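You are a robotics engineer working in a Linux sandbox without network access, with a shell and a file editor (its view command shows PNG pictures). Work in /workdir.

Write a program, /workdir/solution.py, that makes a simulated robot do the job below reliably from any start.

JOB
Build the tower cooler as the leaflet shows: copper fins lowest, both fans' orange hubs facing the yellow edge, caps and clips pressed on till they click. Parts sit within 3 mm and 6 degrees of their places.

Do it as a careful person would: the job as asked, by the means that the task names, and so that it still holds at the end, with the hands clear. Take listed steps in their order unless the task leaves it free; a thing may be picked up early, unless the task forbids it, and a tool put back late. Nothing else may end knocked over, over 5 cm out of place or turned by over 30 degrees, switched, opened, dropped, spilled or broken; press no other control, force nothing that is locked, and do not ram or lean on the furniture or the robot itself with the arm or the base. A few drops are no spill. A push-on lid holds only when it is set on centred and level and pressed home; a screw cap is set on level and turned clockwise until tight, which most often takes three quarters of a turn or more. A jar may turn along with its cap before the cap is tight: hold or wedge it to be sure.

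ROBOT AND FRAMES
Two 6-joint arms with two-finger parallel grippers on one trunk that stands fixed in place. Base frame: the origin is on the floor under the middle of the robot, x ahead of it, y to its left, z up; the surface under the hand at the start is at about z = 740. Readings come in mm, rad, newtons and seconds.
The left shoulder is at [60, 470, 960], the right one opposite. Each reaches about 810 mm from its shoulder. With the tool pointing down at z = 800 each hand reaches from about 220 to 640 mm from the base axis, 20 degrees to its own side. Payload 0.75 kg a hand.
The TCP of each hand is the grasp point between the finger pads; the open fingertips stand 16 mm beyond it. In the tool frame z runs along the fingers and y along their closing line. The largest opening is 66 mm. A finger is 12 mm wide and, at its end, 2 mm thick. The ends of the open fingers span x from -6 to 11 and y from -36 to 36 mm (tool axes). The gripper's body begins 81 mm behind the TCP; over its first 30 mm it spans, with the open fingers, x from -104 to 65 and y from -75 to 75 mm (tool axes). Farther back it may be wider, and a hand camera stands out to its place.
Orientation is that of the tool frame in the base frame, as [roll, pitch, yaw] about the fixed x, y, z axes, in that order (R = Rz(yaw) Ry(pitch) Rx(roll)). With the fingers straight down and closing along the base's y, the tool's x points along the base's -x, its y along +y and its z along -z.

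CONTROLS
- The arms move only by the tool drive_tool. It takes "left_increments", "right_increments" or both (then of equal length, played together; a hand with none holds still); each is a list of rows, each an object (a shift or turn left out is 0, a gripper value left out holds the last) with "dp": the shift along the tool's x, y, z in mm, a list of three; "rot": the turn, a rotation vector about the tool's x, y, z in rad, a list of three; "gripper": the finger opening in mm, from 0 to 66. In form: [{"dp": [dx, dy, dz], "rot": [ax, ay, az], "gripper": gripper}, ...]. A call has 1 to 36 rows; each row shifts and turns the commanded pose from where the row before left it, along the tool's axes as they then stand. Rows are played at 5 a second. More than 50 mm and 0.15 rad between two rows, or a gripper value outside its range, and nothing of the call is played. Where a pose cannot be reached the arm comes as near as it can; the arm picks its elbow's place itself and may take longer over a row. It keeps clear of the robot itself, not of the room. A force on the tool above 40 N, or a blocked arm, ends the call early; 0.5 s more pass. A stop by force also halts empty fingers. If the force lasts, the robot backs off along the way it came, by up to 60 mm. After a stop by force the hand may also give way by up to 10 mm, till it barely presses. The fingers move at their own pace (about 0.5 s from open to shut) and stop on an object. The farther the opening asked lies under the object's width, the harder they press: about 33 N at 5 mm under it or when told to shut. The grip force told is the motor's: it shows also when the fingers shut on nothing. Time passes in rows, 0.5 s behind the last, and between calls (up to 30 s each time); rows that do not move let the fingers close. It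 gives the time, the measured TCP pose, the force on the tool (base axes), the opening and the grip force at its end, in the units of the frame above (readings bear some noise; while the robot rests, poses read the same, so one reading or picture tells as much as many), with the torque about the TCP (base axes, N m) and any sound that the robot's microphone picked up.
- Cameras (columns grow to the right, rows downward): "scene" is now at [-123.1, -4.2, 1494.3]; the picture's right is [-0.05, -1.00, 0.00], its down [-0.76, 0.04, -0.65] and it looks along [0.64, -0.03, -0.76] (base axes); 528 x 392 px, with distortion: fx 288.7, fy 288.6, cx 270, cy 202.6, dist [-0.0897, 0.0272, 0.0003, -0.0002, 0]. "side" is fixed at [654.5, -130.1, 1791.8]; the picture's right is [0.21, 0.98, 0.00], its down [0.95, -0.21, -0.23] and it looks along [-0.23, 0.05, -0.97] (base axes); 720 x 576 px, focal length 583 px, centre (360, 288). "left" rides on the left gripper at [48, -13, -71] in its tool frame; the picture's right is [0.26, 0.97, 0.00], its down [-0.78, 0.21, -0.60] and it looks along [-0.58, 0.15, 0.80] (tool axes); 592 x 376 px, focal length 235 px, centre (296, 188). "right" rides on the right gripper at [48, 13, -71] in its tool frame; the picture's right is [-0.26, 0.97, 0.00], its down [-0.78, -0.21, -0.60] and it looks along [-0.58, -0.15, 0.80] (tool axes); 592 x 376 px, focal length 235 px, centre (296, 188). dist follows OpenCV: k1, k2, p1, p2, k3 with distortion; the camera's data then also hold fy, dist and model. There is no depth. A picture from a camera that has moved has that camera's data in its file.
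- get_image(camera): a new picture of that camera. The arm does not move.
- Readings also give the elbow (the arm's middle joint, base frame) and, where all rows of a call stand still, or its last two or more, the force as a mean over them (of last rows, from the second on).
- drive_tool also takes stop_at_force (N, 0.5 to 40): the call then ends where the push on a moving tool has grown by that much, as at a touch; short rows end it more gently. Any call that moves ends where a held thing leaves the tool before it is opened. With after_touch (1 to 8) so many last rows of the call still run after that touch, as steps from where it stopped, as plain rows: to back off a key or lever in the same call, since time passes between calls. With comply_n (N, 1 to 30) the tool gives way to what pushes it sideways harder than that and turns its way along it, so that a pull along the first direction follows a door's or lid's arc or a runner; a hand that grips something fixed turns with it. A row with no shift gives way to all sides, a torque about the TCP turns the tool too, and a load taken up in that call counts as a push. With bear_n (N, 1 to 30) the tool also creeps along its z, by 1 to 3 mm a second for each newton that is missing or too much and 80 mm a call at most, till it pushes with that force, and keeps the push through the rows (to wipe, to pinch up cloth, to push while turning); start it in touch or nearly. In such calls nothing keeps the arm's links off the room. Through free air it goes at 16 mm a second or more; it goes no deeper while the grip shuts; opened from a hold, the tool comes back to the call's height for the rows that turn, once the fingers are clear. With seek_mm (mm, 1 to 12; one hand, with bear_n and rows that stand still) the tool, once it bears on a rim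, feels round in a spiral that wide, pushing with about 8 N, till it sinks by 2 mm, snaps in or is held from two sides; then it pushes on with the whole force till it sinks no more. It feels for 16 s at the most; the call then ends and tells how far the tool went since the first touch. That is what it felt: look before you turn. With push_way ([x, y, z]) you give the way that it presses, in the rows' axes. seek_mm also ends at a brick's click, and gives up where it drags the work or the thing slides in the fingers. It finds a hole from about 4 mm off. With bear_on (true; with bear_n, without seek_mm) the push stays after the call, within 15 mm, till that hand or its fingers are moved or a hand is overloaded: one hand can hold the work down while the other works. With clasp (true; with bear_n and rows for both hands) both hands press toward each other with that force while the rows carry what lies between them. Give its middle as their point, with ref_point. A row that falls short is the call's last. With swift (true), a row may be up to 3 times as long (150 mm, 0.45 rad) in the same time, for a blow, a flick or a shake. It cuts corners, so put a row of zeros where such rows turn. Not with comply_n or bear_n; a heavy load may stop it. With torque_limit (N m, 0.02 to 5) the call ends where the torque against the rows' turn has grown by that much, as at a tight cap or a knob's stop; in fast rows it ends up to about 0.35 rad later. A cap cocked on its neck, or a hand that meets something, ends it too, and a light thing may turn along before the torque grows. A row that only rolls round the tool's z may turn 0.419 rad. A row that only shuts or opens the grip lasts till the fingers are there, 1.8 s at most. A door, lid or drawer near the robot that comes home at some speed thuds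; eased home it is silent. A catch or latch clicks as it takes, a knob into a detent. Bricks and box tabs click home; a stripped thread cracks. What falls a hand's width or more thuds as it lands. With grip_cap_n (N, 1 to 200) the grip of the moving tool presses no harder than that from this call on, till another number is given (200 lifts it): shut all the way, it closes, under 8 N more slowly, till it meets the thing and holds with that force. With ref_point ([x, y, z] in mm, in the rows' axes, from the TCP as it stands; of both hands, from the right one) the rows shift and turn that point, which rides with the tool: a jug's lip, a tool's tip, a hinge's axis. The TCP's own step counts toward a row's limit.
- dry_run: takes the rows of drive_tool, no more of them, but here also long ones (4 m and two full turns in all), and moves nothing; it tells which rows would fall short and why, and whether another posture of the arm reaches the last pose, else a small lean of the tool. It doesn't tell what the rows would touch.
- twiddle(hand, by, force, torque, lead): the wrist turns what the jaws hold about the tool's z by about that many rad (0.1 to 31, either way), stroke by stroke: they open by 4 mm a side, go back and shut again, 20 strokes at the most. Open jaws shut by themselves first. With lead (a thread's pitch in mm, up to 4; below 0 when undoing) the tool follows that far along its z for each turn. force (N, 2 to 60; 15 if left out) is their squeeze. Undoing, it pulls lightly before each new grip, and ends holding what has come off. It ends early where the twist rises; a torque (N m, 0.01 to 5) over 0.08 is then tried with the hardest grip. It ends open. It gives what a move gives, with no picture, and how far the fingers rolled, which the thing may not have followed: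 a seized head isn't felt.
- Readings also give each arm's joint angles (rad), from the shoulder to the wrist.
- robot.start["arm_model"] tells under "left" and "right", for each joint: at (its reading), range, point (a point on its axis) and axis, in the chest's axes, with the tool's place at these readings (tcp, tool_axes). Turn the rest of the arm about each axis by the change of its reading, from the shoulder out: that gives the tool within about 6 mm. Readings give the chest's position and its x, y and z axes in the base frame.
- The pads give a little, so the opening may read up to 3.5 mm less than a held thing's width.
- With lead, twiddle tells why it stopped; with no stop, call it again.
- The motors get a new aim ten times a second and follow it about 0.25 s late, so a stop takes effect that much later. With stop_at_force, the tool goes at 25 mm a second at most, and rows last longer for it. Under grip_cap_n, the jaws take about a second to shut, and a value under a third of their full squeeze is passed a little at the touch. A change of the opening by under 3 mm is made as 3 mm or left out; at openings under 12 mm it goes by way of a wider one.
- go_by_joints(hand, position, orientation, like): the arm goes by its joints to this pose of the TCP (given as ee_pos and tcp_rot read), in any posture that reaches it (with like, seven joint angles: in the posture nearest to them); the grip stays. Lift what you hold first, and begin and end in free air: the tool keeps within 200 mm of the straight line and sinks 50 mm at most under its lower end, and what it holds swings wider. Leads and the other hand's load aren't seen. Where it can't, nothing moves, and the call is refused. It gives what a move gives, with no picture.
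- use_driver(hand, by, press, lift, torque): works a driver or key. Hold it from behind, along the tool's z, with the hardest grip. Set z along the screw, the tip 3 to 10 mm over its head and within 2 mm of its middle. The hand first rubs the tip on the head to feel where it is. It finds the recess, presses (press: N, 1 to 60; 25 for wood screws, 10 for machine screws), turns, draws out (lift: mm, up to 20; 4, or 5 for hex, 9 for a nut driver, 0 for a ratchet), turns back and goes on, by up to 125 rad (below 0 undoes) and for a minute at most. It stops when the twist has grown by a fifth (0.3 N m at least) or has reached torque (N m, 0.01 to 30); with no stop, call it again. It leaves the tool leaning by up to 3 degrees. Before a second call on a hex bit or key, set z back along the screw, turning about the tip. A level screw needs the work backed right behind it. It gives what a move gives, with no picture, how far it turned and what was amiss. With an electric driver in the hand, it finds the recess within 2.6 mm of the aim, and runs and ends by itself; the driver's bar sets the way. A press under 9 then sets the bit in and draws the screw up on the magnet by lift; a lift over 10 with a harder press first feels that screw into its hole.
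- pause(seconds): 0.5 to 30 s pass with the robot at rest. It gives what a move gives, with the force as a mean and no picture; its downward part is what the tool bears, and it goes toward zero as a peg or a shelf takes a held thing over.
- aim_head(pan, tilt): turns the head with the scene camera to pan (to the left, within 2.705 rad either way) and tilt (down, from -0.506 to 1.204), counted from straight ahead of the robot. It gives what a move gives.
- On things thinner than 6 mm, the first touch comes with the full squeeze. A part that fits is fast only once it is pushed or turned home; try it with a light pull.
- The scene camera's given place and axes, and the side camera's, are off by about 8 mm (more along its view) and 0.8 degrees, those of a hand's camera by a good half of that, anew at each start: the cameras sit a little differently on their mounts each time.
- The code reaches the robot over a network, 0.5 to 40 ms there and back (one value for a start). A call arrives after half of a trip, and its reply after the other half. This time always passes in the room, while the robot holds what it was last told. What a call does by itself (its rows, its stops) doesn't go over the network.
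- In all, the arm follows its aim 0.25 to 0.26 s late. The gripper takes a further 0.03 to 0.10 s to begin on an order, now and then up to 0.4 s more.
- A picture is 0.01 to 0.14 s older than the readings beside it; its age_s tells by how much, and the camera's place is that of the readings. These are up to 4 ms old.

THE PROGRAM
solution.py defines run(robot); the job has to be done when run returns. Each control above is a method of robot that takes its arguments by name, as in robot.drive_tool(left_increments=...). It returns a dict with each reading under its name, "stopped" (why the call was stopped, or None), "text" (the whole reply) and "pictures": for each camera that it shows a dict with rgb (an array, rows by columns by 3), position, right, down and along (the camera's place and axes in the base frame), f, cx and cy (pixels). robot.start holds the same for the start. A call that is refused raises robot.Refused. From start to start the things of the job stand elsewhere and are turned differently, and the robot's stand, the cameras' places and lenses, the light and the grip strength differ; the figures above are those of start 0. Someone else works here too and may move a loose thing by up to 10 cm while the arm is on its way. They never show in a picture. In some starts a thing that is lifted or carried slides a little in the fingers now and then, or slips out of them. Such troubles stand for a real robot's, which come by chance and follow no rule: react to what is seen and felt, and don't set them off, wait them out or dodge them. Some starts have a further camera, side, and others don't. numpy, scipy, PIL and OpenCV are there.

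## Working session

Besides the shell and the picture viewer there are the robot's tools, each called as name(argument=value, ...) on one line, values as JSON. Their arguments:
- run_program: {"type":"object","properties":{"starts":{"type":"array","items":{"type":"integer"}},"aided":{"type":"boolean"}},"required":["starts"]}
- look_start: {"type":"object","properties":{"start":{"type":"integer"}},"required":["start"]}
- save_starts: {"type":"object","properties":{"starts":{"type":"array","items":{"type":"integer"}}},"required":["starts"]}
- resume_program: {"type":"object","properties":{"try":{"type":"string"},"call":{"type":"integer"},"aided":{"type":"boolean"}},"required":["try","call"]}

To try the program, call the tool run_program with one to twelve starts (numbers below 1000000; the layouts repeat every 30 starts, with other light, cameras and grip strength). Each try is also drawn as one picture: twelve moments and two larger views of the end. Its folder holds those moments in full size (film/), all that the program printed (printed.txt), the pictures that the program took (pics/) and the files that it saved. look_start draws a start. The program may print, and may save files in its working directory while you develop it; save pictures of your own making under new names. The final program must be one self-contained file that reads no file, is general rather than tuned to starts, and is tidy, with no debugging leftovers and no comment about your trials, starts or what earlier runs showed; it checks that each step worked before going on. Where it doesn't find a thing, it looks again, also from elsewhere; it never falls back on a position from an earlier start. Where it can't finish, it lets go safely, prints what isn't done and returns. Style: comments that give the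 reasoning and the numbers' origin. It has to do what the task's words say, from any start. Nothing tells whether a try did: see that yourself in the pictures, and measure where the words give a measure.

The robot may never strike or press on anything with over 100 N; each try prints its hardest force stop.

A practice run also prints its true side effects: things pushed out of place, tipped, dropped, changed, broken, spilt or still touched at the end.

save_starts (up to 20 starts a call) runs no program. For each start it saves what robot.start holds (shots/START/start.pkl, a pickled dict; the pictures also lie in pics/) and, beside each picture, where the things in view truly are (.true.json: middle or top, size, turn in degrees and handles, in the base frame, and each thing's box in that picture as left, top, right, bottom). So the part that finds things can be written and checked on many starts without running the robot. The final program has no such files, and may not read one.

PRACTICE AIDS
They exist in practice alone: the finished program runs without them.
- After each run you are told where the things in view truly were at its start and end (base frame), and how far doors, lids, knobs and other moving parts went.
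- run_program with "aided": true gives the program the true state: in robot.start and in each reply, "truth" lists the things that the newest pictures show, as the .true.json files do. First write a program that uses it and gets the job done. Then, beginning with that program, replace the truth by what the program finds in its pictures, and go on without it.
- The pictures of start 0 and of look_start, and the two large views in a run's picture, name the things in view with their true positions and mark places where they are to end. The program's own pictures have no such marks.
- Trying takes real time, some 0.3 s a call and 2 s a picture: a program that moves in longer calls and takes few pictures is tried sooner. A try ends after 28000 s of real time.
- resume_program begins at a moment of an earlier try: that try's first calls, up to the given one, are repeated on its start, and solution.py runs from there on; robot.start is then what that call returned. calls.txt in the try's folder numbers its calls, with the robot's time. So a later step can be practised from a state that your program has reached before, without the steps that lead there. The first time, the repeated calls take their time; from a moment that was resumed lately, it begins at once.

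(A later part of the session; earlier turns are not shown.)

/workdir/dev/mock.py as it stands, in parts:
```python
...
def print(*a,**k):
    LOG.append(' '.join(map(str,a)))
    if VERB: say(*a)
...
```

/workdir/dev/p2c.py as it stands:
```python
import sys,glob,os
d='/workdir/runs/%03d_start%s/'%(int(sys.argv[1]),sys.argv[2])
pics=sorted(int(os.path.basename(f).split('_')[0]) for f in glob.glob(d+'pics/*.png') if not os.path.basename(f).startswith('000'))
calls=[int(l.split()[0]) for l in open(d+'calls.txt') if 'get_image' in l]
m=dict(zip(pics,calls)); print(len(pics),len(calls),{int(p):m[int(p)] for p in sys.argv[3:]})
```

```bash
cd /workdir && wc -l src/*.py && cat src/e_arm.py
```

```text
    95 src/a_geom.py
    93 src/b_shape.py
   157 src/c_parts.py
   201 src/d_picture.py
   265 src/e_arm.py
   311 src/f_sight.py
   182 src/g_world.py
   356 src/h_bench.py
   397 src/i_plan.py
   386 src/j_skills.py
   156 src/k_site.py
   257 src/l_fitting.py
   122 src/m_job.py
    11 src/z_run.py
  2989 total
# ======================================================================================
# The arms.  Link sizes and joint ranges are those of robot.start["arm_model"].
# ======================================================================================
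TABLE = 740.0
CRUISE = TABLE + 140    # hands and loads travel above this: the finished tower is 126 high
WIDEST = 66.0
UPPER_ARM, FOREARM, HAND, ELBOW_BEND = 305.85, 300.0, 199.75, 0.19596
REACH = 598.0           # of the wrist's centre, a little short of the stretched arm
# The robot keeps these points of a hand (x, y, z in the tool frame) at least so far ahead of its
# trunk, unless they are above it; both from dry runs.
TRUNK_LIMITS, TRUNK_TOP = np.array([(0, 0, 15, 175), (0, 75, -90, 175), (0, -75, -90, 175), (0, 0, -HAND, 210)]), 1040.0
JOINT_AXES = (2, 1, 1, 2, 1, 2)
JOINT_RANGES = np.array([[-2.9, -1.7, 0.1, -2.9, 0.15, -2.9], [2.9, 1.22, 3.0, 2.9, 2.1, 2.9]])
# A joint stands still until its aim is this far ahead of it (measured by coming to the same
# pose from both sides).
PLAY = np.array([3.5, 11.5, 6.0, 2.5, 1.0, 4.5]) * 1e-3

STIFFNESS = np.array([87, 290, 190, 77, 200, 40]) * 1e3     # N mm per rad, from the joints' lag under a known pull


class Trouble(Exception):
    """Something did not go as planned; the step is begun again from what can be seen."""


class Failure(Exception):
    """The job cannot be finished."""


def pose_from(position, axes):
    T = shift(*position)
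    T[:3, :3] = Rotation.from_matrix(axes).as_matrix()
    return T


def camera_pose(data):
    return pose_from(data["position"], np.c_[data["right"], data["down"], data["along"]])


def pointing_down(yaw, pitch=0.0):
    """The tool's axes when its camera looks toward `yaw` and its tips swing that way by `pitch`."""
    return turn(z=yaw) @ turn(y=np.pi - pitch)


def sag(q):
    """How far the joints hang from their aims under the arm's own weight (measured)."""
    return np.array([0, 6 + 15 * np.sin(q[1] + ELBOW_BEND) + 6 * np.sin(q[1] + q[2]), 8.5, 0, -2, 0]) * 1e-3


class Arm:
    """Poses are true ones: `errors` (six joint zeros, a shift of the shoulder and a misfit of the
    hand, all learnt from pictures) stand between them and the joint readings q."""

    def __init__(self, robot, side):
        self.robot, self.side = robot, side
        self.shoulder = np.array([60.0, 470.0 if side == "left" else -470.0, 960.0])
        self.errors = np.zeros(15)
        self.load = None        # the part in the fingers
        self.grasp = None       # that part's pose in the tool frame
        self.held = None        # the pose that was planned
        self.taken = None       # and the one in which it was taken, or was last seen to have slipped to
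        self.hold = None        # how it is held
        self.picture = None     # the first picture with it
        self.clicked = False    # whether a click was heard since this was last cleared
        self.read(robot.pause(seconds=0.5))
        self.aim, self.grip = self.q - sag(self.q), self.opening     # what the motors were last told
        shots = []
        for opening in (WIDEST, 38, 12):
            self.set_grip(opening)
            shots.append((robot.get_image(camera=side)["pictures"][side], self.opening))
        self.told_mount = inv(self.chain(self.q)[-1]) @ camera_pose(shots[-1][0])
        self.mount = camera_mount(shots, self.told_mount)

    def read(self, reply):
        self.reply = reply
        self.clicked |= bool(re.search("heard:.*(snap|click)", reply["text"]))
        axes = Rotation.from_euler("xyz", reply[self.side + "_tcp_rot"]).as_matrix()
        self.q = self.inverse(pose_from(reply[self.side + "_ee_pos"], axes))
        self.opening = reply[self.side + "_gripper_width"]

    # ---- kinematics
    def chain(self, q):
        """The frames of the six joints and of the tool."""
        waist = shift(*self.shoulder) @ turn(z=q[0])
        shoulder = waist @ turn(y=q[1] + ELBOW_BEND)
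        elbow = shoulder @ shift(z=UPPER_ARM) @ turn(y=q[2] - ELBOW_BEND)
        forearm = elbow @ turn(z=q[3])
        wrist = forearm @ shift(z=FOREARM) @ turn(y=q[4])
        hand = wrist @ turn(z=q[5])
        return waist, shoulder, elbow, forearm, wrist, hand, hand @ shift(z=HAND)

    def inverse(self, T):
        w = T[:3, 3] - HAND * T[:3, 2] - self.shoulder
        d, waist, rise = norm(w), np.arctan2(w[1], w[0]), np.arctan2(np.hypot(w[0], w[1]), w[2])
        upper = rise - np.arccos(np.clip((UPPER_ARM ** 2 + d * d - FOREARM ** 2) / (2 * UPPER_ARM * d), -1, 1))
        fore = rise + np.arccos(np.clip((FOREARM ** 2 + d * d - UPPER_ARM ** 2) / (2 * FOREARM * d), -1, 1))
        M = (turn(z=waist) @ turn(y=fore))[:3, :3].T @ T[:3, :3]
        return np.array([waist, upper - ELBOW_BEND, fore - upper + ELBOW_BEND, np.arctan2(M[1, 2], M[0, 2]),
                         np.arccos(np.clip(M[2, 2], -1, 1)), np.arctan2(M[2, 1], -M[2, 0])])

    def pose_at(self, q):
        return shift(*self.errors[6:9]) @ self.chain(q + self.errors[:6])[-1] @ step(self.errors[9:])

    @property
    def pose(self):
        return self.pose_at(self.q)

    def joints_for(self, T):
        return self.inverse(shift(*-self.errors[6:9]) @ T @ inv(step(self.errors[9:]))) - self.errors[:6]

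    def stretch(self, T):
        """How far the wrist's centre is from the shoulder at this pose."""
        return norm(T[:3, 3] - HAND * T[:3, 2] - self.shoulder - self.errors[6:9])

    def reaches(self, T, spare=0.0):
        """`spare` is kept in hand for corrections: mm of reach, and a hundredth as many rad, or less at the shoulder's long lever."""
        x, _, z = carry(T, TRUNK_LIMITS[:, :3]).T
        if self.stretch(T) > REACH - spare or ((x < TRUNK_LIMITS[:, 3] + spare) & (z < TRUNK_TOP)).any():
            return False
        q, margin = self.joints_for(T), spare / np.array([100, 300, 100, 100, 100, 100])
        return bool((q > JOINT_RANGES[0] + margin).all() and (q < JOINT_RANGES[1] - margin).all())

    def drawn_in(self, T):
        """The pose moved level toward the shoulder as far as is needed to reach it."""
        w = T[:3, 3] - HAND * T[:3, 2] - self.shoulder - self.errors[6:9]
        excess = norm(w[:2]) - np.sqrt(max((REACH - 3) ** 2 - w[2] ** 2, 1.0))
        return shift(*-unit(w[:2]) * max(excess, 0.0)) @ T

    def strain(self, q, force):
        """How far the joints' aims must lead for the fingertips to exert this force."""
        frames = self.chain(q)
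        tips = carry(frames[-1], TIP)
        return np.array([np.cross(tips - T[:3, 3], force) @ T[:3, k] for T, k in zip(frames, JOINT_AXES)]) / STIFFNESS

    # ---- motion
    def drive(self, aims, grip=None, delay=0, **options):
        """Send joint aims as rows, and a new opening after `delay` of them.  A call that ends early
        or falls short leaves the aim unknown."""
        T, rows, firsts = self.chain(self.aim)[-1], [], []
        for q in aims:
            firsts.append(len(rows))
            goal, excess = self.chain(q)[-1], np.inf
            while excess > 1:
                d = offset(T, goal)
                excess = max(norm(d[:3]) / 48, norm(d[3:]) / 0.145, 1)
                d = np.r_[(d[:3] / excess).round(1), (d[3:] / excess).round(3)]     # so that rounding cannot add up
                rows.append({"dp": d[:3].tolist(), "rot": d[3:].tolist()})
                T = T @ step(d)
        if grip is not None:
            rows[firsts[delay]]["gripper"] = self.grip = float(grip)
        self.aim = self.inverse(T)
        for i in range(0, len(rows), 36):
            self.read(self.robot.drive_tool(**{self.side + "_increments": rows[i:i + 36]}, **options))
            if self.reply["stopped"] or "out of reach" in self.reply["text"]:
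                self.aim = self.q - sag(self.q)
                raise Trouble("the %s arm %s" % (self.side, (self.reply["stopped"] or "fell short").split(";")[0]))
        if self.load is not None and not self.holds_on():
            raise Trouble("the %s has left the fingers" % self.load.kind)

    def take(self, part, grip, grasp):
        self.load, self.hold, self.held, self.taken, self.grasp = part, grip.hold, grip.held, grasp, grasp

    def holds_on(self):
        return self.opening > 0.6 * self.hold.width - 1

    def follow(self, path, grip=None, free=True, delay=0, press=0.0, **options):
        """Go through these joint readings, pressing down with so many newtons.  A joint that has to move
        or to press is aimed ahead by its play; any other at the middle of it, where friction holds it still."""
        lead, aims = np.zeros(6), []
        for before, q in zip([self.q] + path, path):
            lead, strain = np.clip(lead + (q - before) / 1e-3, -1, 1), self.strain(q, -press * UP)
            aims.append(q - sag(q) + strain + np.clip(np.rint(lead * 0.7) + strain / 0.01, -1, 1) * PLAY)
        self.drive(aims + [aims[-1]] * (len(aims) > 2), grip, delay, **options)
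        if free:
            # What is left over in free air shows that the robot's aim isn't quite where we take it to be.
            # Low down, a large miss may as well come from touching something.
            miss, most = self.q - path[-1], 0.3 if self.lowest(self.pose) > CRUISE - 50 else 0.03
            self.aim = self.aim + np.clip(miss, -most, most) * np.where(np.abs(miss) > 0.03, 0.9, 0.7 * (np.abs(lead) > 0.7))

    def paced(self, corners, pace):
        """Rows along a chain of joint readings, at most `pace` mm and pace / 320 rad each."""
        corners = np.array(corners)
        poses = [self.chain(q)[-1] for q in corners]
        steps = [max(norm(d[:3]), 320 * norm(d[3:]), 1e-6) for d in map(offset, poses, poses[1:])]
        way = np.r_[0, np.cumsum(steps)]
        n = int(np.ceil(way[-1] / pace))
        speed = np.minimum(1, np.minimum(np.arange(n + 2) + 1, n + 2 - np.arange(n + 2)) / 3) if n > 1 else np.ones(1)
        speed = np.insert(speed, len(speed) // 2, np.ones(max(0, int(np.ceil(way[-1] / pace - speed.sum())))))
        marks = np.cumsum(speed) / speed.sum() * way[-1]
        return list(np.array([np.interp(marks, way, column) for column in corners.T]).T)

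    def straight(self, A, B):
        """Joint readings along the straight way from A to B."""
        d = offset(A, B)
        n = int(max(norm(d[:3]) / 8, norm(d[3:]) / 0.05)) + 1
        return [self.joints_for(self.drawn_in(A @ step(d * k / n))) if k < n else self.joints_for(B) for k in range(1, n + 1)]

    def move(self, *poses, pace=25.0, grip=None, free=True, press=0.0, **options):
        """Go in straight lines through these poses."""
        if not self.reaches(poses[-1], -5):
            raise Trouble("the %s arm cannot reach a pose" % self.side)
        corners = [self.q]
        for A, B in zip((self.pose,) + poses, poses):
            corners += self.straight(A, B)
        if np.abs(np.diff(corners, axis=0)).max() > 0.5:
            raise Trouble("the %s wrist would have to flip" % self.side)
        self.follow(self.paced(corners, pace), grip, free and not press, press=press, **options)

    def set_grip(self, opening, **options):
        self.drive([self.aim] * 4, opening, **options)

    def relax(self):
        """Stop pressing on whatever is touched."""
        self.drive([self.q - sag(self.q)] * 2)

    def lowest(self, T):
        """The height of the lowest point of the hand or its load."""
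        points = hand_points(self.opening)
        if self.load is not None:
            points = np.vstack([points] + [carry(self.grasp, corners) for _, _, corners in SHAPES[self.load.kind].solids])
        return carry(T, points)[:, 2].min()

    def raised(self, T, floor=CRUISE):
        return self.drawn_in(shift(z=max(0.0, floor - self.lowest(T))) @ T)

    def travel(self, T, grip=None, floor=CRUISE):
        """Rise, swing over by the joints (which keeps the wrist inside its range), and come down."""
        if not self.reaches(T, -5):
            raise Trouble("the %s arm cannot reach a pose" % self.side)
        here = self.pose
        start, end = self.raised(here, floor), self.raised(T, floor)
        q0, q1 = self.joints_for(start), self.joints_for(end)
        over = [self.joints_for(self.raised(self.pose_at(q0 + (q1 - q0) * t), floor)) for t in np.linspace(0, 1, 13)[1:]]
        corners = [self.q] + self.straight(here, start) + over + self.straight(end, T)
        path = self.paced(corners, 40.0 if self.load is None else 30.0)
        # The fingers move only when they are clear of everything.
        self.follow(path, grip, delay=next((k for k, q in enumerate(path) if self.lowest(self.pose_at(q)) > floor - 15), 0))

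    def park(self):
        """Fold up beside the work, where the other arm never comes."""
        rest = shift(270, self.shoulder[1] * 1.1, 960) @ pointing_down(0.0)
        if norm(self.pose[:3, 3] - rest[:3, 3]) > 60:
            self.travel(rest)

    # ---- looking
    def look(self):
        data = self.robot.get_image(camera=self.side)["pictures"][self.side]
        self.q = self.inverse(camera_pose(data) @ inv(self.told_mount))
        picture = Picture(data, self.pose @ self.mount)
        picture.blind = picture.outline(finger_shape(self.opening), self.pose, 3)
        picture.arm, picture.q = self, self.q
        return picture

    def viewpoint(self, target, distance, yaw=None, pitch=0.0, floor=CRUISE):
        """A pose that shows `target` in the clear band above the fingers, as nearly as wished."""
        outward = np.arctan2(*(np.asarray(target[:2]) - self.shoulder[:2])[::-1])
        ray = self.mount[:3, :3] @ unit([0.0, -0.46, 1.0])
        for more in np.arange(0, 60, 5) * DEG:
            for share in (1.0, 0.6, 0.3, 0.0):
                T = pointing_down(outward + share * wrap((outward if yaw is None else yaw) - outward), pitch + more)
                sight = T[:3, :3] @ ray
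                T[:3, 3] = target - distance * sight - T[:3, :3] @ self.mount[:3, 3]
                T[:3, 3] += sight * max(0.0, floor - self.lowest(T)) / sight[2]
                if self.reaches(T, 3):
                    return T
        return None
```

```bash
cd /workdir && cat src/j_skills.py
```

```text
# ======================================================================================
# Handling: taking a part, setting it down, and getting it into a hand that can put it on.
# ======================================================================================
class Handler(Planner):
    def regard_load(self, arm):
        """Measure how the part sits in the fingers.  They centre it and square it up along their closing
        line, but it may have slid between them or swung about that line; that is believed only on good evidence."""
        kind, picture, tool = arm.load.kind, self.look(arm), arm.pose
        back = inv(arm.taken)

        def fitted(start, expected, spread, reaches):
            return picture.fit(SHAPES[kind], tool @ start, prior_in(back[:3, :3], spread, carry(back, TIP)), reaches, expected=tool @ expected)

        # A clip's ends are hidden or out of the picture, so where it was taken counts for more.
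        fit = fitted(arm.grasp, arm.taken, (0.5, 0.4, 0.7, 0.01, 0.007, 0.02) if kind == "clip" else (1.5, 0.4, 0.7, 0.01, 0.015, 0.02), (4, 2.5, 1.5))
        print("   load", kind, round(fit.share, 2), round(fit.seen), offset(arm.grasp, inv(tool) @ fit.pose) * (1, 1, 1, 57, 57, 57))
        least = fit.share + 0.1
        for x, z, swing in lattice((0, -5, 5), (0, 4, -4), (0, -7, 7, -15, 15, -26, 26)):
            if least > 0.97:
                break
            start = shift(*TIP + (x, 0, z)) @ turn(y=swing * DEG) @ shift(*-TIP) @ inv(back)
            other = fitted(start, start, (3, 0.4, 1.5, 0.01, 0.06, 0.02), (7, 4, 2.5, 1.5))
            merit = other.share - (abs(x) + abs(z)) / 200 - abs(swing) / 400
            if merit > least and other.seen > 0.6 * fit.seen:
                fit, least, arm.taken = other, merit, inv(tool) @ other.pose
                print("   LOAD", kind, round(fit.share, 2), round(fit.seen), offset(arm.grasp, inv(tool) @ fit.pose) * (1, 1, 1, 57, 57, 57))
        if fit.share < 0.4:
            raise Trouble("the %s sits oddly in the fingers" % kind)
        arm.grasp, arm.picture = inv(tool) @ fit.pose, picture
        return picture

    def reach_for(self, arm, part, grip, above=20):
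        """Look, come nearer and look again, go down and shut the fingers.  Returns the part's pose in the tool frame."""
        planned, place = part.pose, middle(part)
        part.failed.append(grip.tool)
        self.other(arm).park()
        # A leaning hand that is drawn back along its fingers stays low, and may come over other things.
        posts = [arm.drawn_in(shift(z=above - 20) @ part.pose @ grip.tool @ shift(back * 15 / 70, 0, -back)) for back in (30, 50, 70)]
        free = itertools.takewhile(lambda T: not self.in_the_way(T, grip.opening, part, 6), posts[1:])
        arm.travel([posts[0], *free][-1], grip=grip.opening)
        if not self.measure(self.look(arm), part, 14, (-8, 0, 8)):
            raise self.lose(part)
        if part.kind == "cap":      # from this far, its place is sure but not how it lies
            part.pose = shift(*middle(part) - place) @ planned
        arm.move(arm.drawn_in(shift(z=above) @ part.pose @ grip.tool))
        if not self.measure(self.look(arm), part, 5):
            raise self.lose(part)
        if part.kind == "cap" and part.pose[:3, 2] @ planned[:3, 2] < 0.97:
            raise Trouble("the cap lies otherwise than it seemed")
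        T = part.pose @ grip.tool
        for height in (above - 8, 4):
            arm.move(arm.drawn_in(shift(z=height) @ T), pace=10)
        arm.move(T, pace=10, free=False)
        if (arm.pose - T)[2, 3] > 1.5:
            arm.move(shift(z=-1) @ T, pace=10, free=False)
        if (arm.pose - T)[2, 3] > 3.5:
            raise self.missed(part, "met something beside")
        miss = offset(T, arm.pose)
        arm.set_grip(0)
        print("   pick", part.kind, arm.side, "pitch %.0f skew %.0f" % (grip.pitch / DEG, grip.skew / DEG), "miss", miss[:3], "width", arm.opening, grip.hold.width, arm.reply[arm.side + "_grasp_force"])
        # The pads give, so the opening reads up to 3.5 mm less than the width; more, and a part has jammed askew.
        if not max(grip.hold.width - 4, 0.8) < arm.opening < grip.hold.width + (0.6 if grip.skew else 2):
            if part.kind == "cap" and arm.opening < 1:      # it stands lower than it seemed
                part.pose = shift(z=TABLE + 6 - middle(part)[2]) @ part.pose
            freed = arm.opening > grip.hold.width and (self.draw_off(arm, part, grip) or grip.skew and part.flat and self.twist(arm, part, grip))
            arm.set_grip(grip.opening)
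            raise Trouble("the %s had to be worked free" % part.kind) if freed else self.missed(part, "missed")
        part.failed.pop()
        return shift(-miss[0], 0, -miss[2]) @ grip.held

    def draw_off(self, arm, part, grip):
        """Drag a part that has jammed askew away from the tower, if that is what keeps it from turning; whether that was done."""
        points = carry(inv(self.core.pose) @ part.pose, SHAPES[part.kind].edges[:, :3])
        if part is self.core or middle(part)[2] > TABLE + BLOCK_TOP + 5 or self.tower.depth(points).max() < -5:
            return False
        move = shift(*40 * unit((middle(part) - self.core.pose[:3, 3]) * (1, 1, 0)) + UP)
        if not arm.reaches(move @ arm.pose) or self.in_the_way(move @ arm.pose, grip.opening, part) != []:
            return False
        part.pose = move @ part.pose
        self.lose(part)
        arm.move(move @ arm.pose, pace=8, free=False)
        return True

    def twist(self, arm, part, grip):
        """Turn a part that has jammed askew as far as the fingers were to turn it, so that the next
        grip can be square; whether there was room for that."""
        frame = part.pose @ grip.hold.frame
        spin = frame @ turn(z=grip.skew) @ inv(frame)
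        room = arm.reaches(spin @ arm.pose) and self.in_the_way(spin @ arm.pose, grip.opening, part) == []
        if room:
            arm.move(spin @ arm.pose, pace=8, free=False)
            arm.relax()
            part.lay(spin @ part.pose, True, part.rest)
        return room

    def missed(self, part, how):
        """Another grip is tried next.  If that fails too, the part is looked at afresh from several sides."""
        if len(part.failed) % 2 == 0:
            self.lose(part)
        return Trouble("the fingers %s the %s" % (how, part.kind))

    def pick(self, arm, part, grip):
        """Take a part.  If grips keep failing on it, it may be hemmed in, wedged or leaning, and gets a push first."""
        way = len(part.failed) % 4 == 3 and (self.push_clear(part) or not part.flat and self.best_shove(part))
        if way and not way.blockers:
            self.shove(way)
            raise Trouble("the %s had to be pushed free" % part.kind)
        arm.take(part, grip, self.reach_for(arm, part, grip))
        self.take_away(part)
        if middle(part)[2] < TABLE + BLOCK_TOP + 5 and self.way_out(part).any():
            arm.move(shift(*self.way_out(part) + UP) @ arm.pose, pace=8, free=False)
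        arm.move(arm.drawn_in(shift(z=25) @ arm.pose), pace=8)
        self.regard_load(arm)

    def let_go(self, arm, spare):
        arm.load = None
        arm.set_grip(min(WIDEST, arm.hold.width + spare))

    def put(self, arm, goal):
        """Set the load down on the mat and see that it lies there."""
        part = arm.load
        self.other(arm).park()
        arm.travel(shift(z=22) @ goal @ inv(arm.grasp))
        with contextlib.suppress(Trouble):      # however it sits, it has to be set down
            self.regard_load(arm)
        T = goal @ inv(arm.grasp)
        arm.move(shift(z=6) @ T, pace=10)
        arm.move(shift(z=-2) @ T, pace=5, free=False)
        miss = (arm.pose @ arm.grasp - goal)[:3, 3]
        print("   put miss", miss)
        if miss[2] > 4:
            self.mat &= ~footprint(part.kind, goal, 12)
            raise Trouble("something lies where the %s was to go" % part.kind)
        part.lay(shift(*miss[:2]) @ goal, True, on_mat(part.kind, tilt_of(goal)))
        if part.kind == "cap":
            part.pose = cap_at((*middle(part)[:2], TABLE + 6), tilt_of(goal), heading(goal, 1) - np.pi / 2)
        arm.relax()
        self.loose.append(part)
        self.let_go(arm, 12)
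        arm.move(shift(z=22) @ T, pace=12)
        if not self.measure(self.look(arm), part, 8, (-6, 0, 6)):
            raise self.lose(part)

    def clear(self, way, reserved=NOWHERE, depth=0):
        """Set aside one of the things that hinder this way; whether there was any."""
        hindrances = self.lying_on(way.part) + way.blockers
        if hindrances:
            self.set_aside(hindrances[0], reserved | footprint(way.part.kind, way.part.pose, 30), depth + 1)
        return bool(hindrances)

    def move_part(self, part, find_way, reserved=NOWHERE, depth=0):
        """Move a part the way that find_way() gives, which is asked anew after each clearing; whether there was one."""
        for _ in range(5 if depth < 4 else 0):
            way = find_way()
            if way is None:
                break
            if not self.clear(way, reserved, depth):
                self.pick(way.arm, part, way.grip)
                self.put(way.arm, way.goal)
                return True
        return False

    def set_aside(self, part, reserved, depth=0):
        """Move a part to a free place outside the reserved cells.  If it is hemmed in, it is pushed clear; if not even that, it is worked round."""
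        rest = on_mat(part.kind, tilt_of(part.pose))
        if any(self.move_part(part, lambda: self.plan(part, self.handy_spots(part, rest, reserved, arm), 25), reserved, depth) for arm in self.arms[::-1]):
            return
        way = self.push_clear(part) or self.best_shove(part)
        if way is None:
            self.stuck.add(part)
        else:
            self.shove(way)
        raise Trouble("the %s cannot be lifted out of the way" % part.kind)

    def relay(self, part, finals):
        """Set a part down where one of these (cost, arm, grip) can take it."""
        finals = sorted((final for final in finals if final[0] < np.inf), key=lambda final: final[0])
        if not finals:
            raise Failure("the %s's place on the tower is out of reach" % part.kind)
        few = [final for arm in self.arms for final in [f for f in finals if f[1] is arm][:60]]
        if not (self.move_part(part, lambda: self.plan_relay(part, few)) or self.nudge(part)):
            if self.set_right(part):
                raise Trouble("the %s had to be pushed free" % part.kind)
            self.dead_ends.append(middle(part))
            self.lose(part)
            raise Trouble("the %s seems to lie where it cannot be taken" % part.kind)

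    def push_along(self, way):
        """Push a part with the shut fingertips."""
        arm, (start, end) = way.arm, way.grip
        print("   push along", way.part.kind, offset(way.part.pose, way.goal) * (1, 1, 1, 57, 57, 57))
        self.other(arm).park()
        arm.travel(shift(z=25) @ start, grip=0)
        for height in (12, 5, 1):
            arm.move(shift(z=height) @ start, pace=10)
        self.lose(way.part)     # in case the push ends early
        arm.move(shift(z=1) @ end, pace=6, free=False, stop_at_force=20)      # less than would shift the tower
        arm.move(arm.drawn_in(shift(z=25) @ end), pace=10)
        self.lost.remove(way.part)
        way.part.pose = way.goal
        self.loose.append(way.part)

    def shove(self, way):
        """A push after which the part, and whatever it or the fingers may have brushed, has to be found again."""
        corners, (start, end) = corners_of(way.part.kind, way.part.pose), way.grip
        swept = hull(*cells(np.vstack([corners, corners + (end - start)[:3, 3]])))
        way.part.failed.append(start)
        self.push_along(way)
        for part in {way.part, *way.blockers, *(p for p in self.loose if (swept & footprint(p.kind, p.pose)).any())}:
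            self.lose(part)

    def nudge(self, part):
        """Push a part that lies against a prop, or at the edge of reach, to where it can be gripped; whether there was a way."""
        hemmed_in = self.leeway[cells(corners_of(part.kind, part.pose))].min() < 8
        way = hemmed_in and self.push_clear(part) or self.push_into_reach(part)
        if way is not None and not self.clear(way):
            self.push_along(way)
            if not self.measure(self.view(way.arm, middle(part), 230) or self.look(way.arm), part, 25, range(-30, 31, 6)):
                raise self.lose(part)
        return way is not None

    def roll_up(self, way):
        """A fan that lies flat, or a cradle that lies upside down, is too wide for the fingers.  So one of them
        bears on its top, which lets the other press on its side, and they roll it over its far edge.  Neither
        slides if the two forces are about equal."""
        arm, part, (edge, hands) = way.arm, way.part, way.grip
        print("   roll up", arm.side, edge[:3, 3], heading(edge) / DEG, hands[0][:3, 2], round(way.cost))
        edge = inv(part.pose) @ edge
        self.other(arm).park()
        arm.travel(arm.drawn_in(shift(z=50) @ part.pose @ edge @ hands[0]), grip=WIDEST)
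        self.measure(self.look(arm), part, 10, (-4, 0, 4))
        edge = part.pose @ edge
        part.failed.append(edge @ hands[0])
        for aside, height in ((3, 20), (3, 6), (-2, 2), (0, -3)):
            arm.move(edge @ shift(0, aside, height) @ hands[0], pace=10 if height > 5 else 4, free=height > 5)
        try:
            arm.move(arm.pose, press=13)
            arm.set_grip(58, grip_cap_n=13)
            print("   rolled", arm.opening, arm.reply[arm.side + "_force"], arm.reply[arm.side + "_grasp_force"])
            for stage in (hands[1:2], hands[2:len(ROLL)]):
                arm.move(*(edge @ T for T in stage), press=13)
                print("   rolled", arm.opening, arm.reply[arm.side + "_force"], arm.reply[arm.side + "_grasp_force"], (arm.pose - edge @ stage[-1])[:3, 3])
                if arm.opening < 59:
                    raise Trouble("the fingers slid off the %s" % part.kind)
            arm.move(*(edge @ T for T in hands[len(ROLL):]), pace=6, press=7)
            print("   tipped", (arm.pose - edge @ hands[-1])[:3, 3])
        finally:
            self.lose(part)
            arm.relax()
            arm.set_grip(WIDEST, grip_cap_n=200)
        arm.move(shift(z=8) @ arm.pose, arm.drawn_in(shift(z=8) @ arm.pose @ shift(z=-50)), pace=10)

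    def set_right(self, part):
        """One step toward making a part that fell awkwardly lie so that it can be gripped; whether there was one."""
        flat = part.kind in ("fan", "cradle") and np.ptp(corners_of(part.kind, part.pose)[:, 2]) < 40 and middle(part)[2] < TABLE + 35
        roll = flat and self.best_roll(part, part.pose, self.room([part]))
        way = roll or (flat and self.push_to_roll(part))
        around = [p for p in self.loose if p is not part and not p.awkward and norm(middle(p) - middle(part)) < 150]
        if flat and not way and around:     # make room, beginning with the tallest and nearest
            self.set_aside(min(around, key=lambda p: norm(middle(p) - middle(part) - 100 * UP)), footprint(part.kind, part.pose, 110))
            return True
        way = way or self.best_shove(part)
        if way is not None and not self.clear(way):
            if roll:
                self.roll_up(way)
            else:
                self.shove(way)
        return way is not None

    def turn_cap(self, cap):
        """Give a cap a quarter turn toward upright: take it with the hand leaning one way, and set it
        down with the hand leaning the other way.  It rocks the last 10 degrees by itself."""
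        rest = shift(z=1) @ on_mat("cap", tilt_of(cap.pose) - 80)
        hemmed_in = not cap.flat and -4 < self.leeway[cells(middle(cap))] < 16      # too near a prop for leaning fingers
        if hemmed_in or not self.move_part(cap, lambda: self.plan(cap, self.handy_spots(cap, rest), 25, STEEP)):
            self.relay(cap, [(cost, self.arms[1], grip) for cost, grip in grips(cap, STEEP[:1], False) if not grip.hold.cost])

    def fetch(self, kind, goals, rise):
        """Take a part of this kind in a grip with which it can go to one of the goals: (arm, goal)."""
        for _ in range(10):
            parts = [part for part in self.loose if part.kind == kind and not part.awkward]
            if not parts:
                raise Failure("no %s can be found that lies fit for a grip" % kind)
            # What has fallen onto the tower is in the way of all else, so it is taken first.
            fallen = [part for part in self.loose if footprint("core", self.core.pose)[cells(middle(part))] and part not in self.stuck]
            if fallen and fallen[0] not in parts:
                self.set_aside(fallen[0], NOWHERE)
                continue
            parts = fallen[:1] or sorted(parts, key=lambda part: norm(part.pose[:3, 3] - self.core.pose[:3, 3]))
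            upright = [part for part in parts if tilt_of(part.pose) == 0]
            ways = [way for way in (self.plan(part, goals, rise, GENTLE, True) for part in upright) if way]
            if ways:
                way = min(ways, key=lambda way: way.cost + 80 * len(self.lying_on(way.part)))
                if not self.clear(way):
                    self.pick(way.arm, way.part, way.grip)
                    return way.arm, way.goal
            elif upright:
                self.relay(upright[0], [(cost + self.best_goal(arm, grip.held, grip.hold.width, goals, rise, upright[0])[0], arm, grip)
                                        for cost, grip in grips(upright[0], GENTLE, True) if not grip.skew for arm in self.arms])
            elif kind == "cap":
                self.turn_cap(parts[0])
            else:
                taken = self.fetch_lying_clip(parts, goals, rise)
                if taken:
                    return taken
        raise Trouble("no way to take the %s" % kind)

    # ---- turning a clip upright between the two hands
    def fetch_lying_clip(self, clips, goals, rise):
        """Returns (arm, goal), or None after a step that only prepares the way."""
        def last_leg(taker):
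            options = [(abs(pitch) + self.best_goal(taker, grip.held, OVER_BAR.width, goals, rise, clips[0])[0], grip)
                       for pitch in GENTLE for grip in (Grip(OVER_BAR, flip, pitch * DEG) for flip in (0, np.pi))]
            return sorted((option for option in options if option[0] < np.inf), key=lambda option: option[0])[:3]

        onward = {giver: last_leg(self.other(giver)) for giver in self.arms}
        givers = [giver for giver in self.arms if onward[giver]]
        ways = [Way(cost + onward[giver][0][0] + 80 * len(self.lying_on(clip)), clip, giver, grip, None, blockers)
                for giver in givers for clip in clips for cost, grip, blockers in self.picks(giver, clip, GENTLE, True)]
        for way in sorted(ways, key=lambda way: way.cost)[:8]:
            _, pose, grip = self.meeting(way.arm, way.grip.held, onward[way.arm])
            if pose is not None:
                if self.clear(way):
                    return None
                self.pick(way.arm, way.part, way.grip)
                self.hand_over(way.arm, pose, grip)
                taker = self.other(way.arm)
                return taker, self.best_goal(taker, grip.held, OVER_BAR.width, goals, rise)[1]
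        return self.relay(clips[0], [(cost + onward[giver][0][0], giver, grip) for giver in givers
                                     for cost, grip in grips(clips[0], GENTLE, True) if not grip.skew and grip.hold.cost < 6])

    def meeting(self, giver, held, options):
        """Where the other hand can take the clip over with one of these (cost, grip): (cost, the clip's pose, grip)."""
        taker, best = self.other(giver), (np.inf, None, None)
        giving = carry(inv(held), hand_points(22))
        for cost, grip in options:
            if cKDTree(giving).query(carry(grip.tool, hand_points(grip.opening)))[0].min() < 9:
                continue
            # The giver's fingers should not stand between the taker's camera and the socket.
            cost += 10 * (carry(grip.held @ inv(held), TIP)[0] > 0)
            for yaw, roll, _ in lattice(np.arange(0, 360, 20), (35, 45, 55), 0):
                axes = turn(z=yaw * DEG) @ turn(y=roll * DEG)
                # Each hand keeps to its own side.
                if (axes @ (inv(held) - grip.tool))[1, 2] * np.sign(giver.shoulder[1]) < -1.1:
                    for place in lattice((330, 380, 430), (-80, 0, 80), TABLE + 210):
                        pose = shift(*place) @ axes
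                        T, U = pose @ inv(held), pose @ grip.tool
                        if giver.reaches(T, 25) and taker.reaches(U, 25):
                            total = cost + posture_cost(giver, T) + posture_cost(taker, U) + abs(roll - 45) / 5 + abs(place[1]) / 40
                            best = min(best, (total, pose, grip), key=lambda item: item[0])
        return best

    def hand_over(self, giver, pose, grip):
        """One hand holds the clip out, turned by half a right angle, and the other takes it from
        the side that is to be its top."""
        taker, clip = self.other(giver), giver.load
        print("   meeting", giver.side, pose[:3, 3], heading(pose) / DEG, lean(pose) / DEG)
        giver.travel(pose @ inv(giver.grasp))
        self.regard_load(giver)
        pose = giver.pose @ giver.grasp
        # From afar the taker sees both ends of the bar.  The giver's fingers keep it square about its x.
        taker.travel(pose @ grip.tool @ shift(22, 0, -85), grip=grip.opening)
        for spread, slides in (((4, 4, 3, 0.008, 0.025, 0.06), (0, -6, 6)), ((1.5, 0.4, 0.5, 0.003, 0.01, 0.02), (0,))):
            picture = taker.look()
            fit = max((picture.fit(SHAPES["clip"], pose @ shift(y=slide), spread, (10, 6, 4, 2.5, 1.5), [(finger_shape(giver.opening), giver.pose)], pose)
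                       for slide in slides), key=lambda fit: fit.share)
            print("   sees", round(fit.share, 2), round(fit.seen), offset(pose, fit.pose) * (1, 1, 1, 57, 57, 57))
            if fit.share > 0.45:
                pose = fit.pose
            taker.move(pose @ grip.tool @ shift(z=-20), pace=15)
        T = pose @ grip.tool
        for back in (12, 7, 3, 0):
            taker.move(T @ shift(z=-back), pace=8)
        miss = offset(T, taker.pose)
        taker.set_grip(0)
        print("   took", miss * (1, 1, 1, 57, 57, 57), taker.opening)
        if not -4 < taker.opening - grip.hold.width < 2:
            taker.set_grip(grip.opening)
            raise Trouble("the handover missed")
        taker.take(clip, grip, shift(-miss[0], 0, -miss[2]) @ grip.held)
        self.let_go(giver, 12)
        giver.move(giver.pose @ shift(z=-60), pace=15)
        giver.park()
        self.regard_load(taker)
```

```bash
cd /workdir && cat src/m_job.py src/z_run.py; cat dev/pics.py
```

```text
# ======================================================================================
# The job.  These are the leaflet's steps, each with its seat on the core.
# ======================================================================================
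STEPS = ([("cradle", shift(z=BLOCK_TOP))]
         + [(kind, shift(z=BLOCK_TOP + CRADLE_DECK + LAYER * k)) for k, kind in enumerate(["copper"] * 2 + ["aluminium"] * 4 + ["cover"])]
         + [("cap", shift(x, y, SOCKET_SEAT)) for x, y in PIPES]
         + [("fan", shift(0, y, BLOCK_TOP + POCKET_FLOOR)) for y in (-POCKET_Y, POCKET_Y)]
         + [("clip", shift(x, y, SOCKET_SEAT)) for x, y in POSTS])


class Builder(Fitter):
    def fit_part(self, kind, seat):
        """Fetch a part, put it on, and check it.  Only then does it count as part of the tower."""
        turns = {"fan": (0,), "cap": range(0, 360, 15)}.get(kind, (0, 180))     # those that make no difference
        arm, goal = self.fetch(kind, [(0, self.core.pose @ seat @ turn(z=a * DEG)) for a in turns], ROD_TOP - seat[2, 3] + 22)
        part, seat, felt = arm.load, inv(self.core.pose) @ goal, True
        try:
            {"cap": self.snap_on, "clip": self.snap_on, "fan": self.slot}.get(kind, self.thread)(arm, seat)
        except Trouble:
            if arm.holds_on() or norm((arm.pose @ arm.grasp - self.core.pose @ seat)[:2, 3]) > 40:
                raise
            felt = False        # it slipped out over the tower, and may have fallen into place
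        part.pose = self.core.pose @ seat
        self.lost.append(part)
        self.let_go(arm, 8)
        on = (kind in ("cap", "clip") and arm.clicked) or self.is_on(arm, part, seat, felt)
        self.lost.remove(part)
        if on and kind in ("cap", "clip") and not self.snaps_home(arm, kind, seat):
            self.loose.append(part)     # it is taken off and looked at afresh
            self.set_aside(part, NOWHERE)
            self.lose(part)
            raise Trouble("the %s does not click" % kind)
        if on:
            self.add_to_tower(kind, seat)

    def withdraw(self):
        """After trouble: note what has slipped away, and draw empty hands back."""
        for arm in self.arms:
            if arm.load is not None:
                for _ in range(2):      # the robot ends the first call at once if it only then finds the part gone
                    with contextlib.suppress(Trouble):
                        arm.set_grip(0)
                if arm.holds_on():
                    continue
                part, arm.load = arm.load, None
                part.pose = arm.pose @ arm.grasp
                self.lost.append(part)
            elif arm.grip == 0 and arm.opening > 1:
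                arm.set_grip(min(WIDEST, arm.opening + 10))
            if norm((arm.pose - self.other(arm).pose)[:3, 3]) < 150:
                arm.move(arm.drawn_in(arm.pose @ shift(z=-60)), pace=15)
            elif arm.lowest(arm.pose) < CRUISE - 10:
                arm.move(arm.raised(arm.pose), pace=15)

    def ways_down(self, arm):
        """How the load can be set on the mat: as nearly upright as the grip allows, or at last just as it hangs.
        If it has slid up the fingers, their tips meet the mat for it."""
        kind = arm.load.kind
        rests = [on_mat(kind, tilt) for tilt in (0, 10, 90, 100, 180)] + [pointing_down(0.0) @ arm.grasp]
        rests = [shift(z=TABLE - arm.lowest(rest @ inv(arm.grasp))) @ rest for rest in rests]
        return [rest for rest in rests[:-1] if corners_of(kind, rest)[:, 2].min() < TABLE + 5] + rests[-1:]

    def unload(self):
        """Set down what is still in hand, if possible not where a lost part may have got to."""
        unsure = sum((footprint(part.kind, part.pose, 100) for part in self.lost), NOWHERE)
        for arm in [arm for arm in self.arms if arm.load is not None]:
            for reserved, rest in itertools.product((unsure, NOWHERE), self.ways_down(arm)):
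                _, goal = self.best_goal(arm, arm.grasp, arm.hold.width, self.handy_spots(arm.load, rest, reserved, arm), 25)
                if goal is not None:
                    self.put(arm, goal)
                    break
            else:
                raise Failure("there is no room to set the %s down" % arm.load.kind)

    def recover(self, kind):
        """Get back to a state in which the hands are empty, and the parts' places are known and fit for a grip.
        Trouble with a part that can wait is left for later: it may be easier once others are gone."""
        self.withdraw()
        self.unload()
        for _ in range(15):
            for part in sorted(self.lost, key=lambda part: part is not self.core):
                if self.find_again(part, everywhere=part.kind in ("core", kind)):
                    self.lost.remove(part)
                    self.sited &= part is not self.core
                elif part is self.core:
                    raise Failure("the core cannot be found")
            if not any(self.set_right(part) for part in self.loose if part.awkward):
                return
        raise Failure("a part has fallen and cannot be set right")

    def build(self):
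        self.survey()
        for number, (kind, seat) in enumerate(STEPS):
            self.do_step(number, kind, seat)

    def do_step(self, number, kind, seat):
        for attempt in range(30):
            try:
                if attempt or self.lost:
                    self.recover(kind)
                if not self.sited:
                    self.site_core()
                if len(self.built) == number:
                    self.fit_part(kind, seat)
                if len(self.built) > number:
                    return
            except Trouble as trouble:
                print("Once more, as %s." % trouble)
        raise Failure("the %s could not be put on" % kind)

    def stand_back(self):
        """Set down whatever is in hand, and fold the arms clear of the work."""
        for _ in range(4):
            with contextlib.suppress(Trouble):
                self.withdraw()
                self.unload()
                for arm in self.arms:
                    arm.park()
                return
        raise Failure("the hands cannot be drawn clear")


def run(robot):
    builder = Builder(robot)
    for action in (builder.build, builder.stand_back):
        try:
            action()
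        except (Failure, Trouble, robot.Refused) as failure:
            print("Stopped, as %s." % failure)
    left = [kind for kind, _ in STEPS[len(builder.built):]]
    print("Not put on: %s." % ", ".join(left) if left else "The cooler is built.")
# dev/pics.py RUN START name name ... -> v/pics.png (3 columns)
import sys, cv2, numpy as np, glob
d='/workdir/runs/%03d_start%s/pics/'%(int(sys.argv[1]),sys.argv[2])
ims=[]
for n in sys.argv[3:]:
    f=glob.glob(d+'%03d_*.png'%int(n))[0]
    im=cv2.resize(cv2.imread(f),(592,376)); cv2.putText(im,f.split('/')[-1],(5,20),0,0.6,(0,255,255),2); ims.append(im)
while len(ims)%3: ims.append(ims[0]*0)
cv2.imwrite('/workdir/v/pics.png',np.vstack([np.hstack(ims[i:i+3]) for i in range(0,len(ims),3)]))
```

```bash
cd /workdir && python dev/pics.py 98 360 644 650 653 655 661 663 665 667 678 680 694 696 702 706 712 && python dev/p2c.py 98 360 644 650 653 655 661 663 665 667 678 680 694 696 702 706 712
```

```text
125 125 {644: 593, 650: 598, 653: 601, 655: 603, 661: 609, 663: 611, 665: 613, 667: 615, 678: 625, 680: 627, 694: 641, 696: 643, 702: 649, 706: 652, 712: 658}
```

View /workdir/v/pics.png

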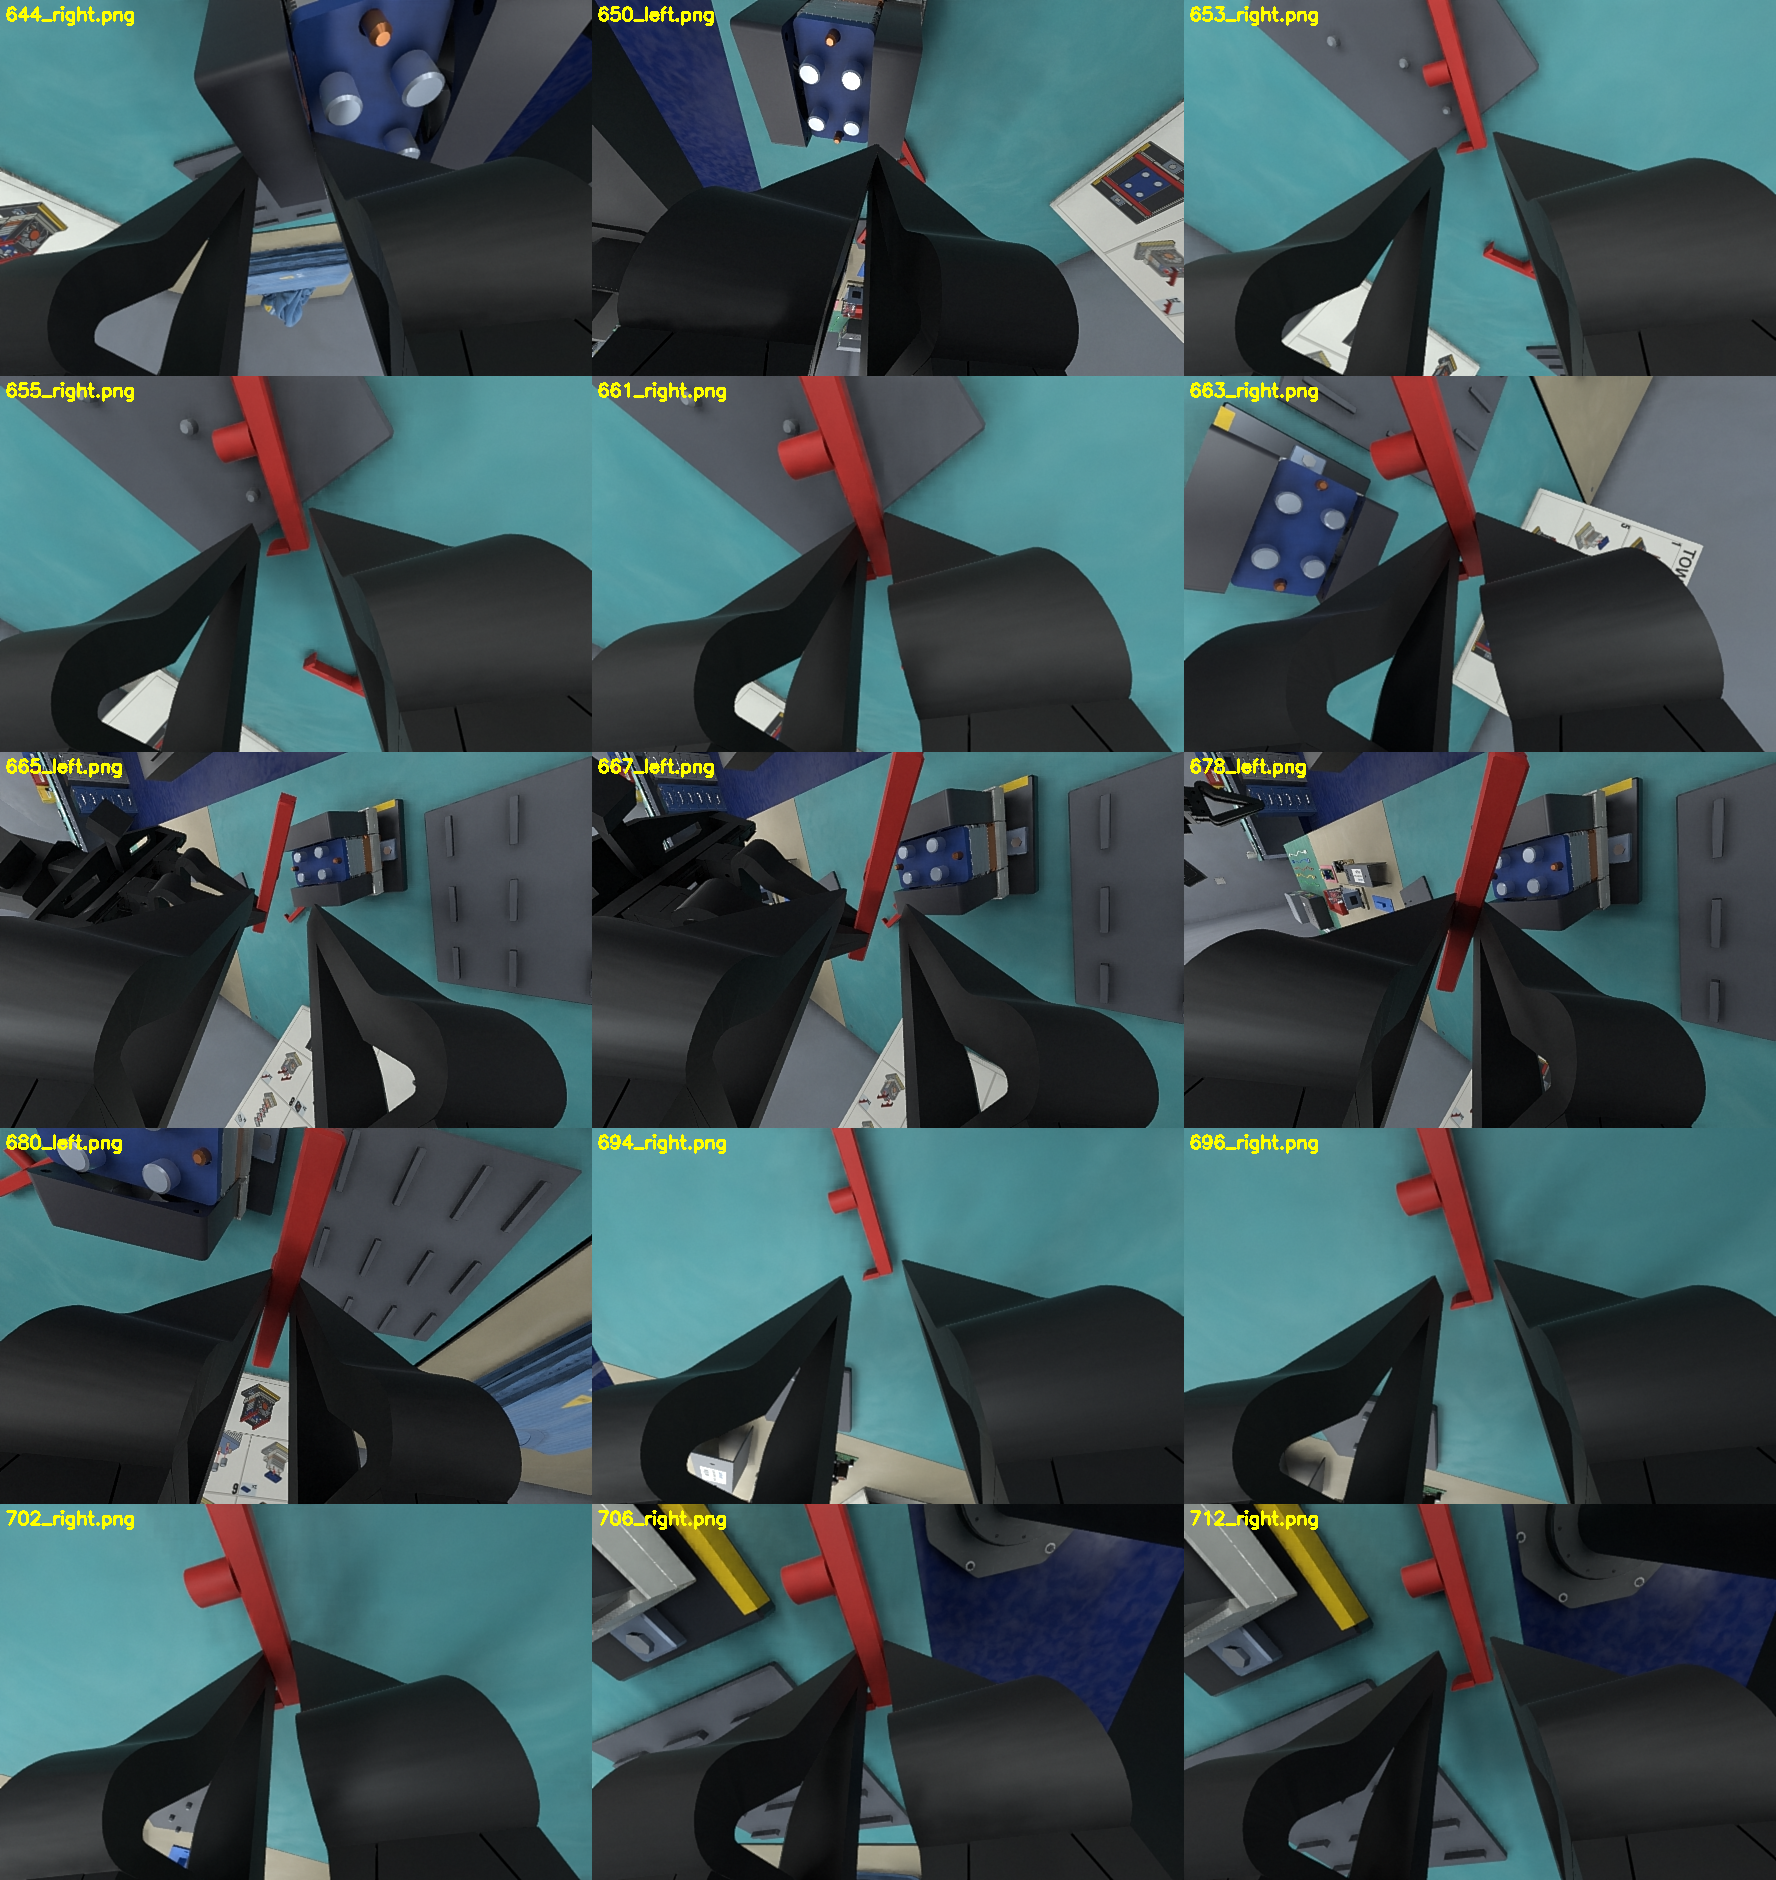

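```bash
cd /workdir && cat > solution.py <<'EOF'
def run(robot):
    s = robot.start
    print(s["text"][:2500])
EOF
```

```text
(no output)
```

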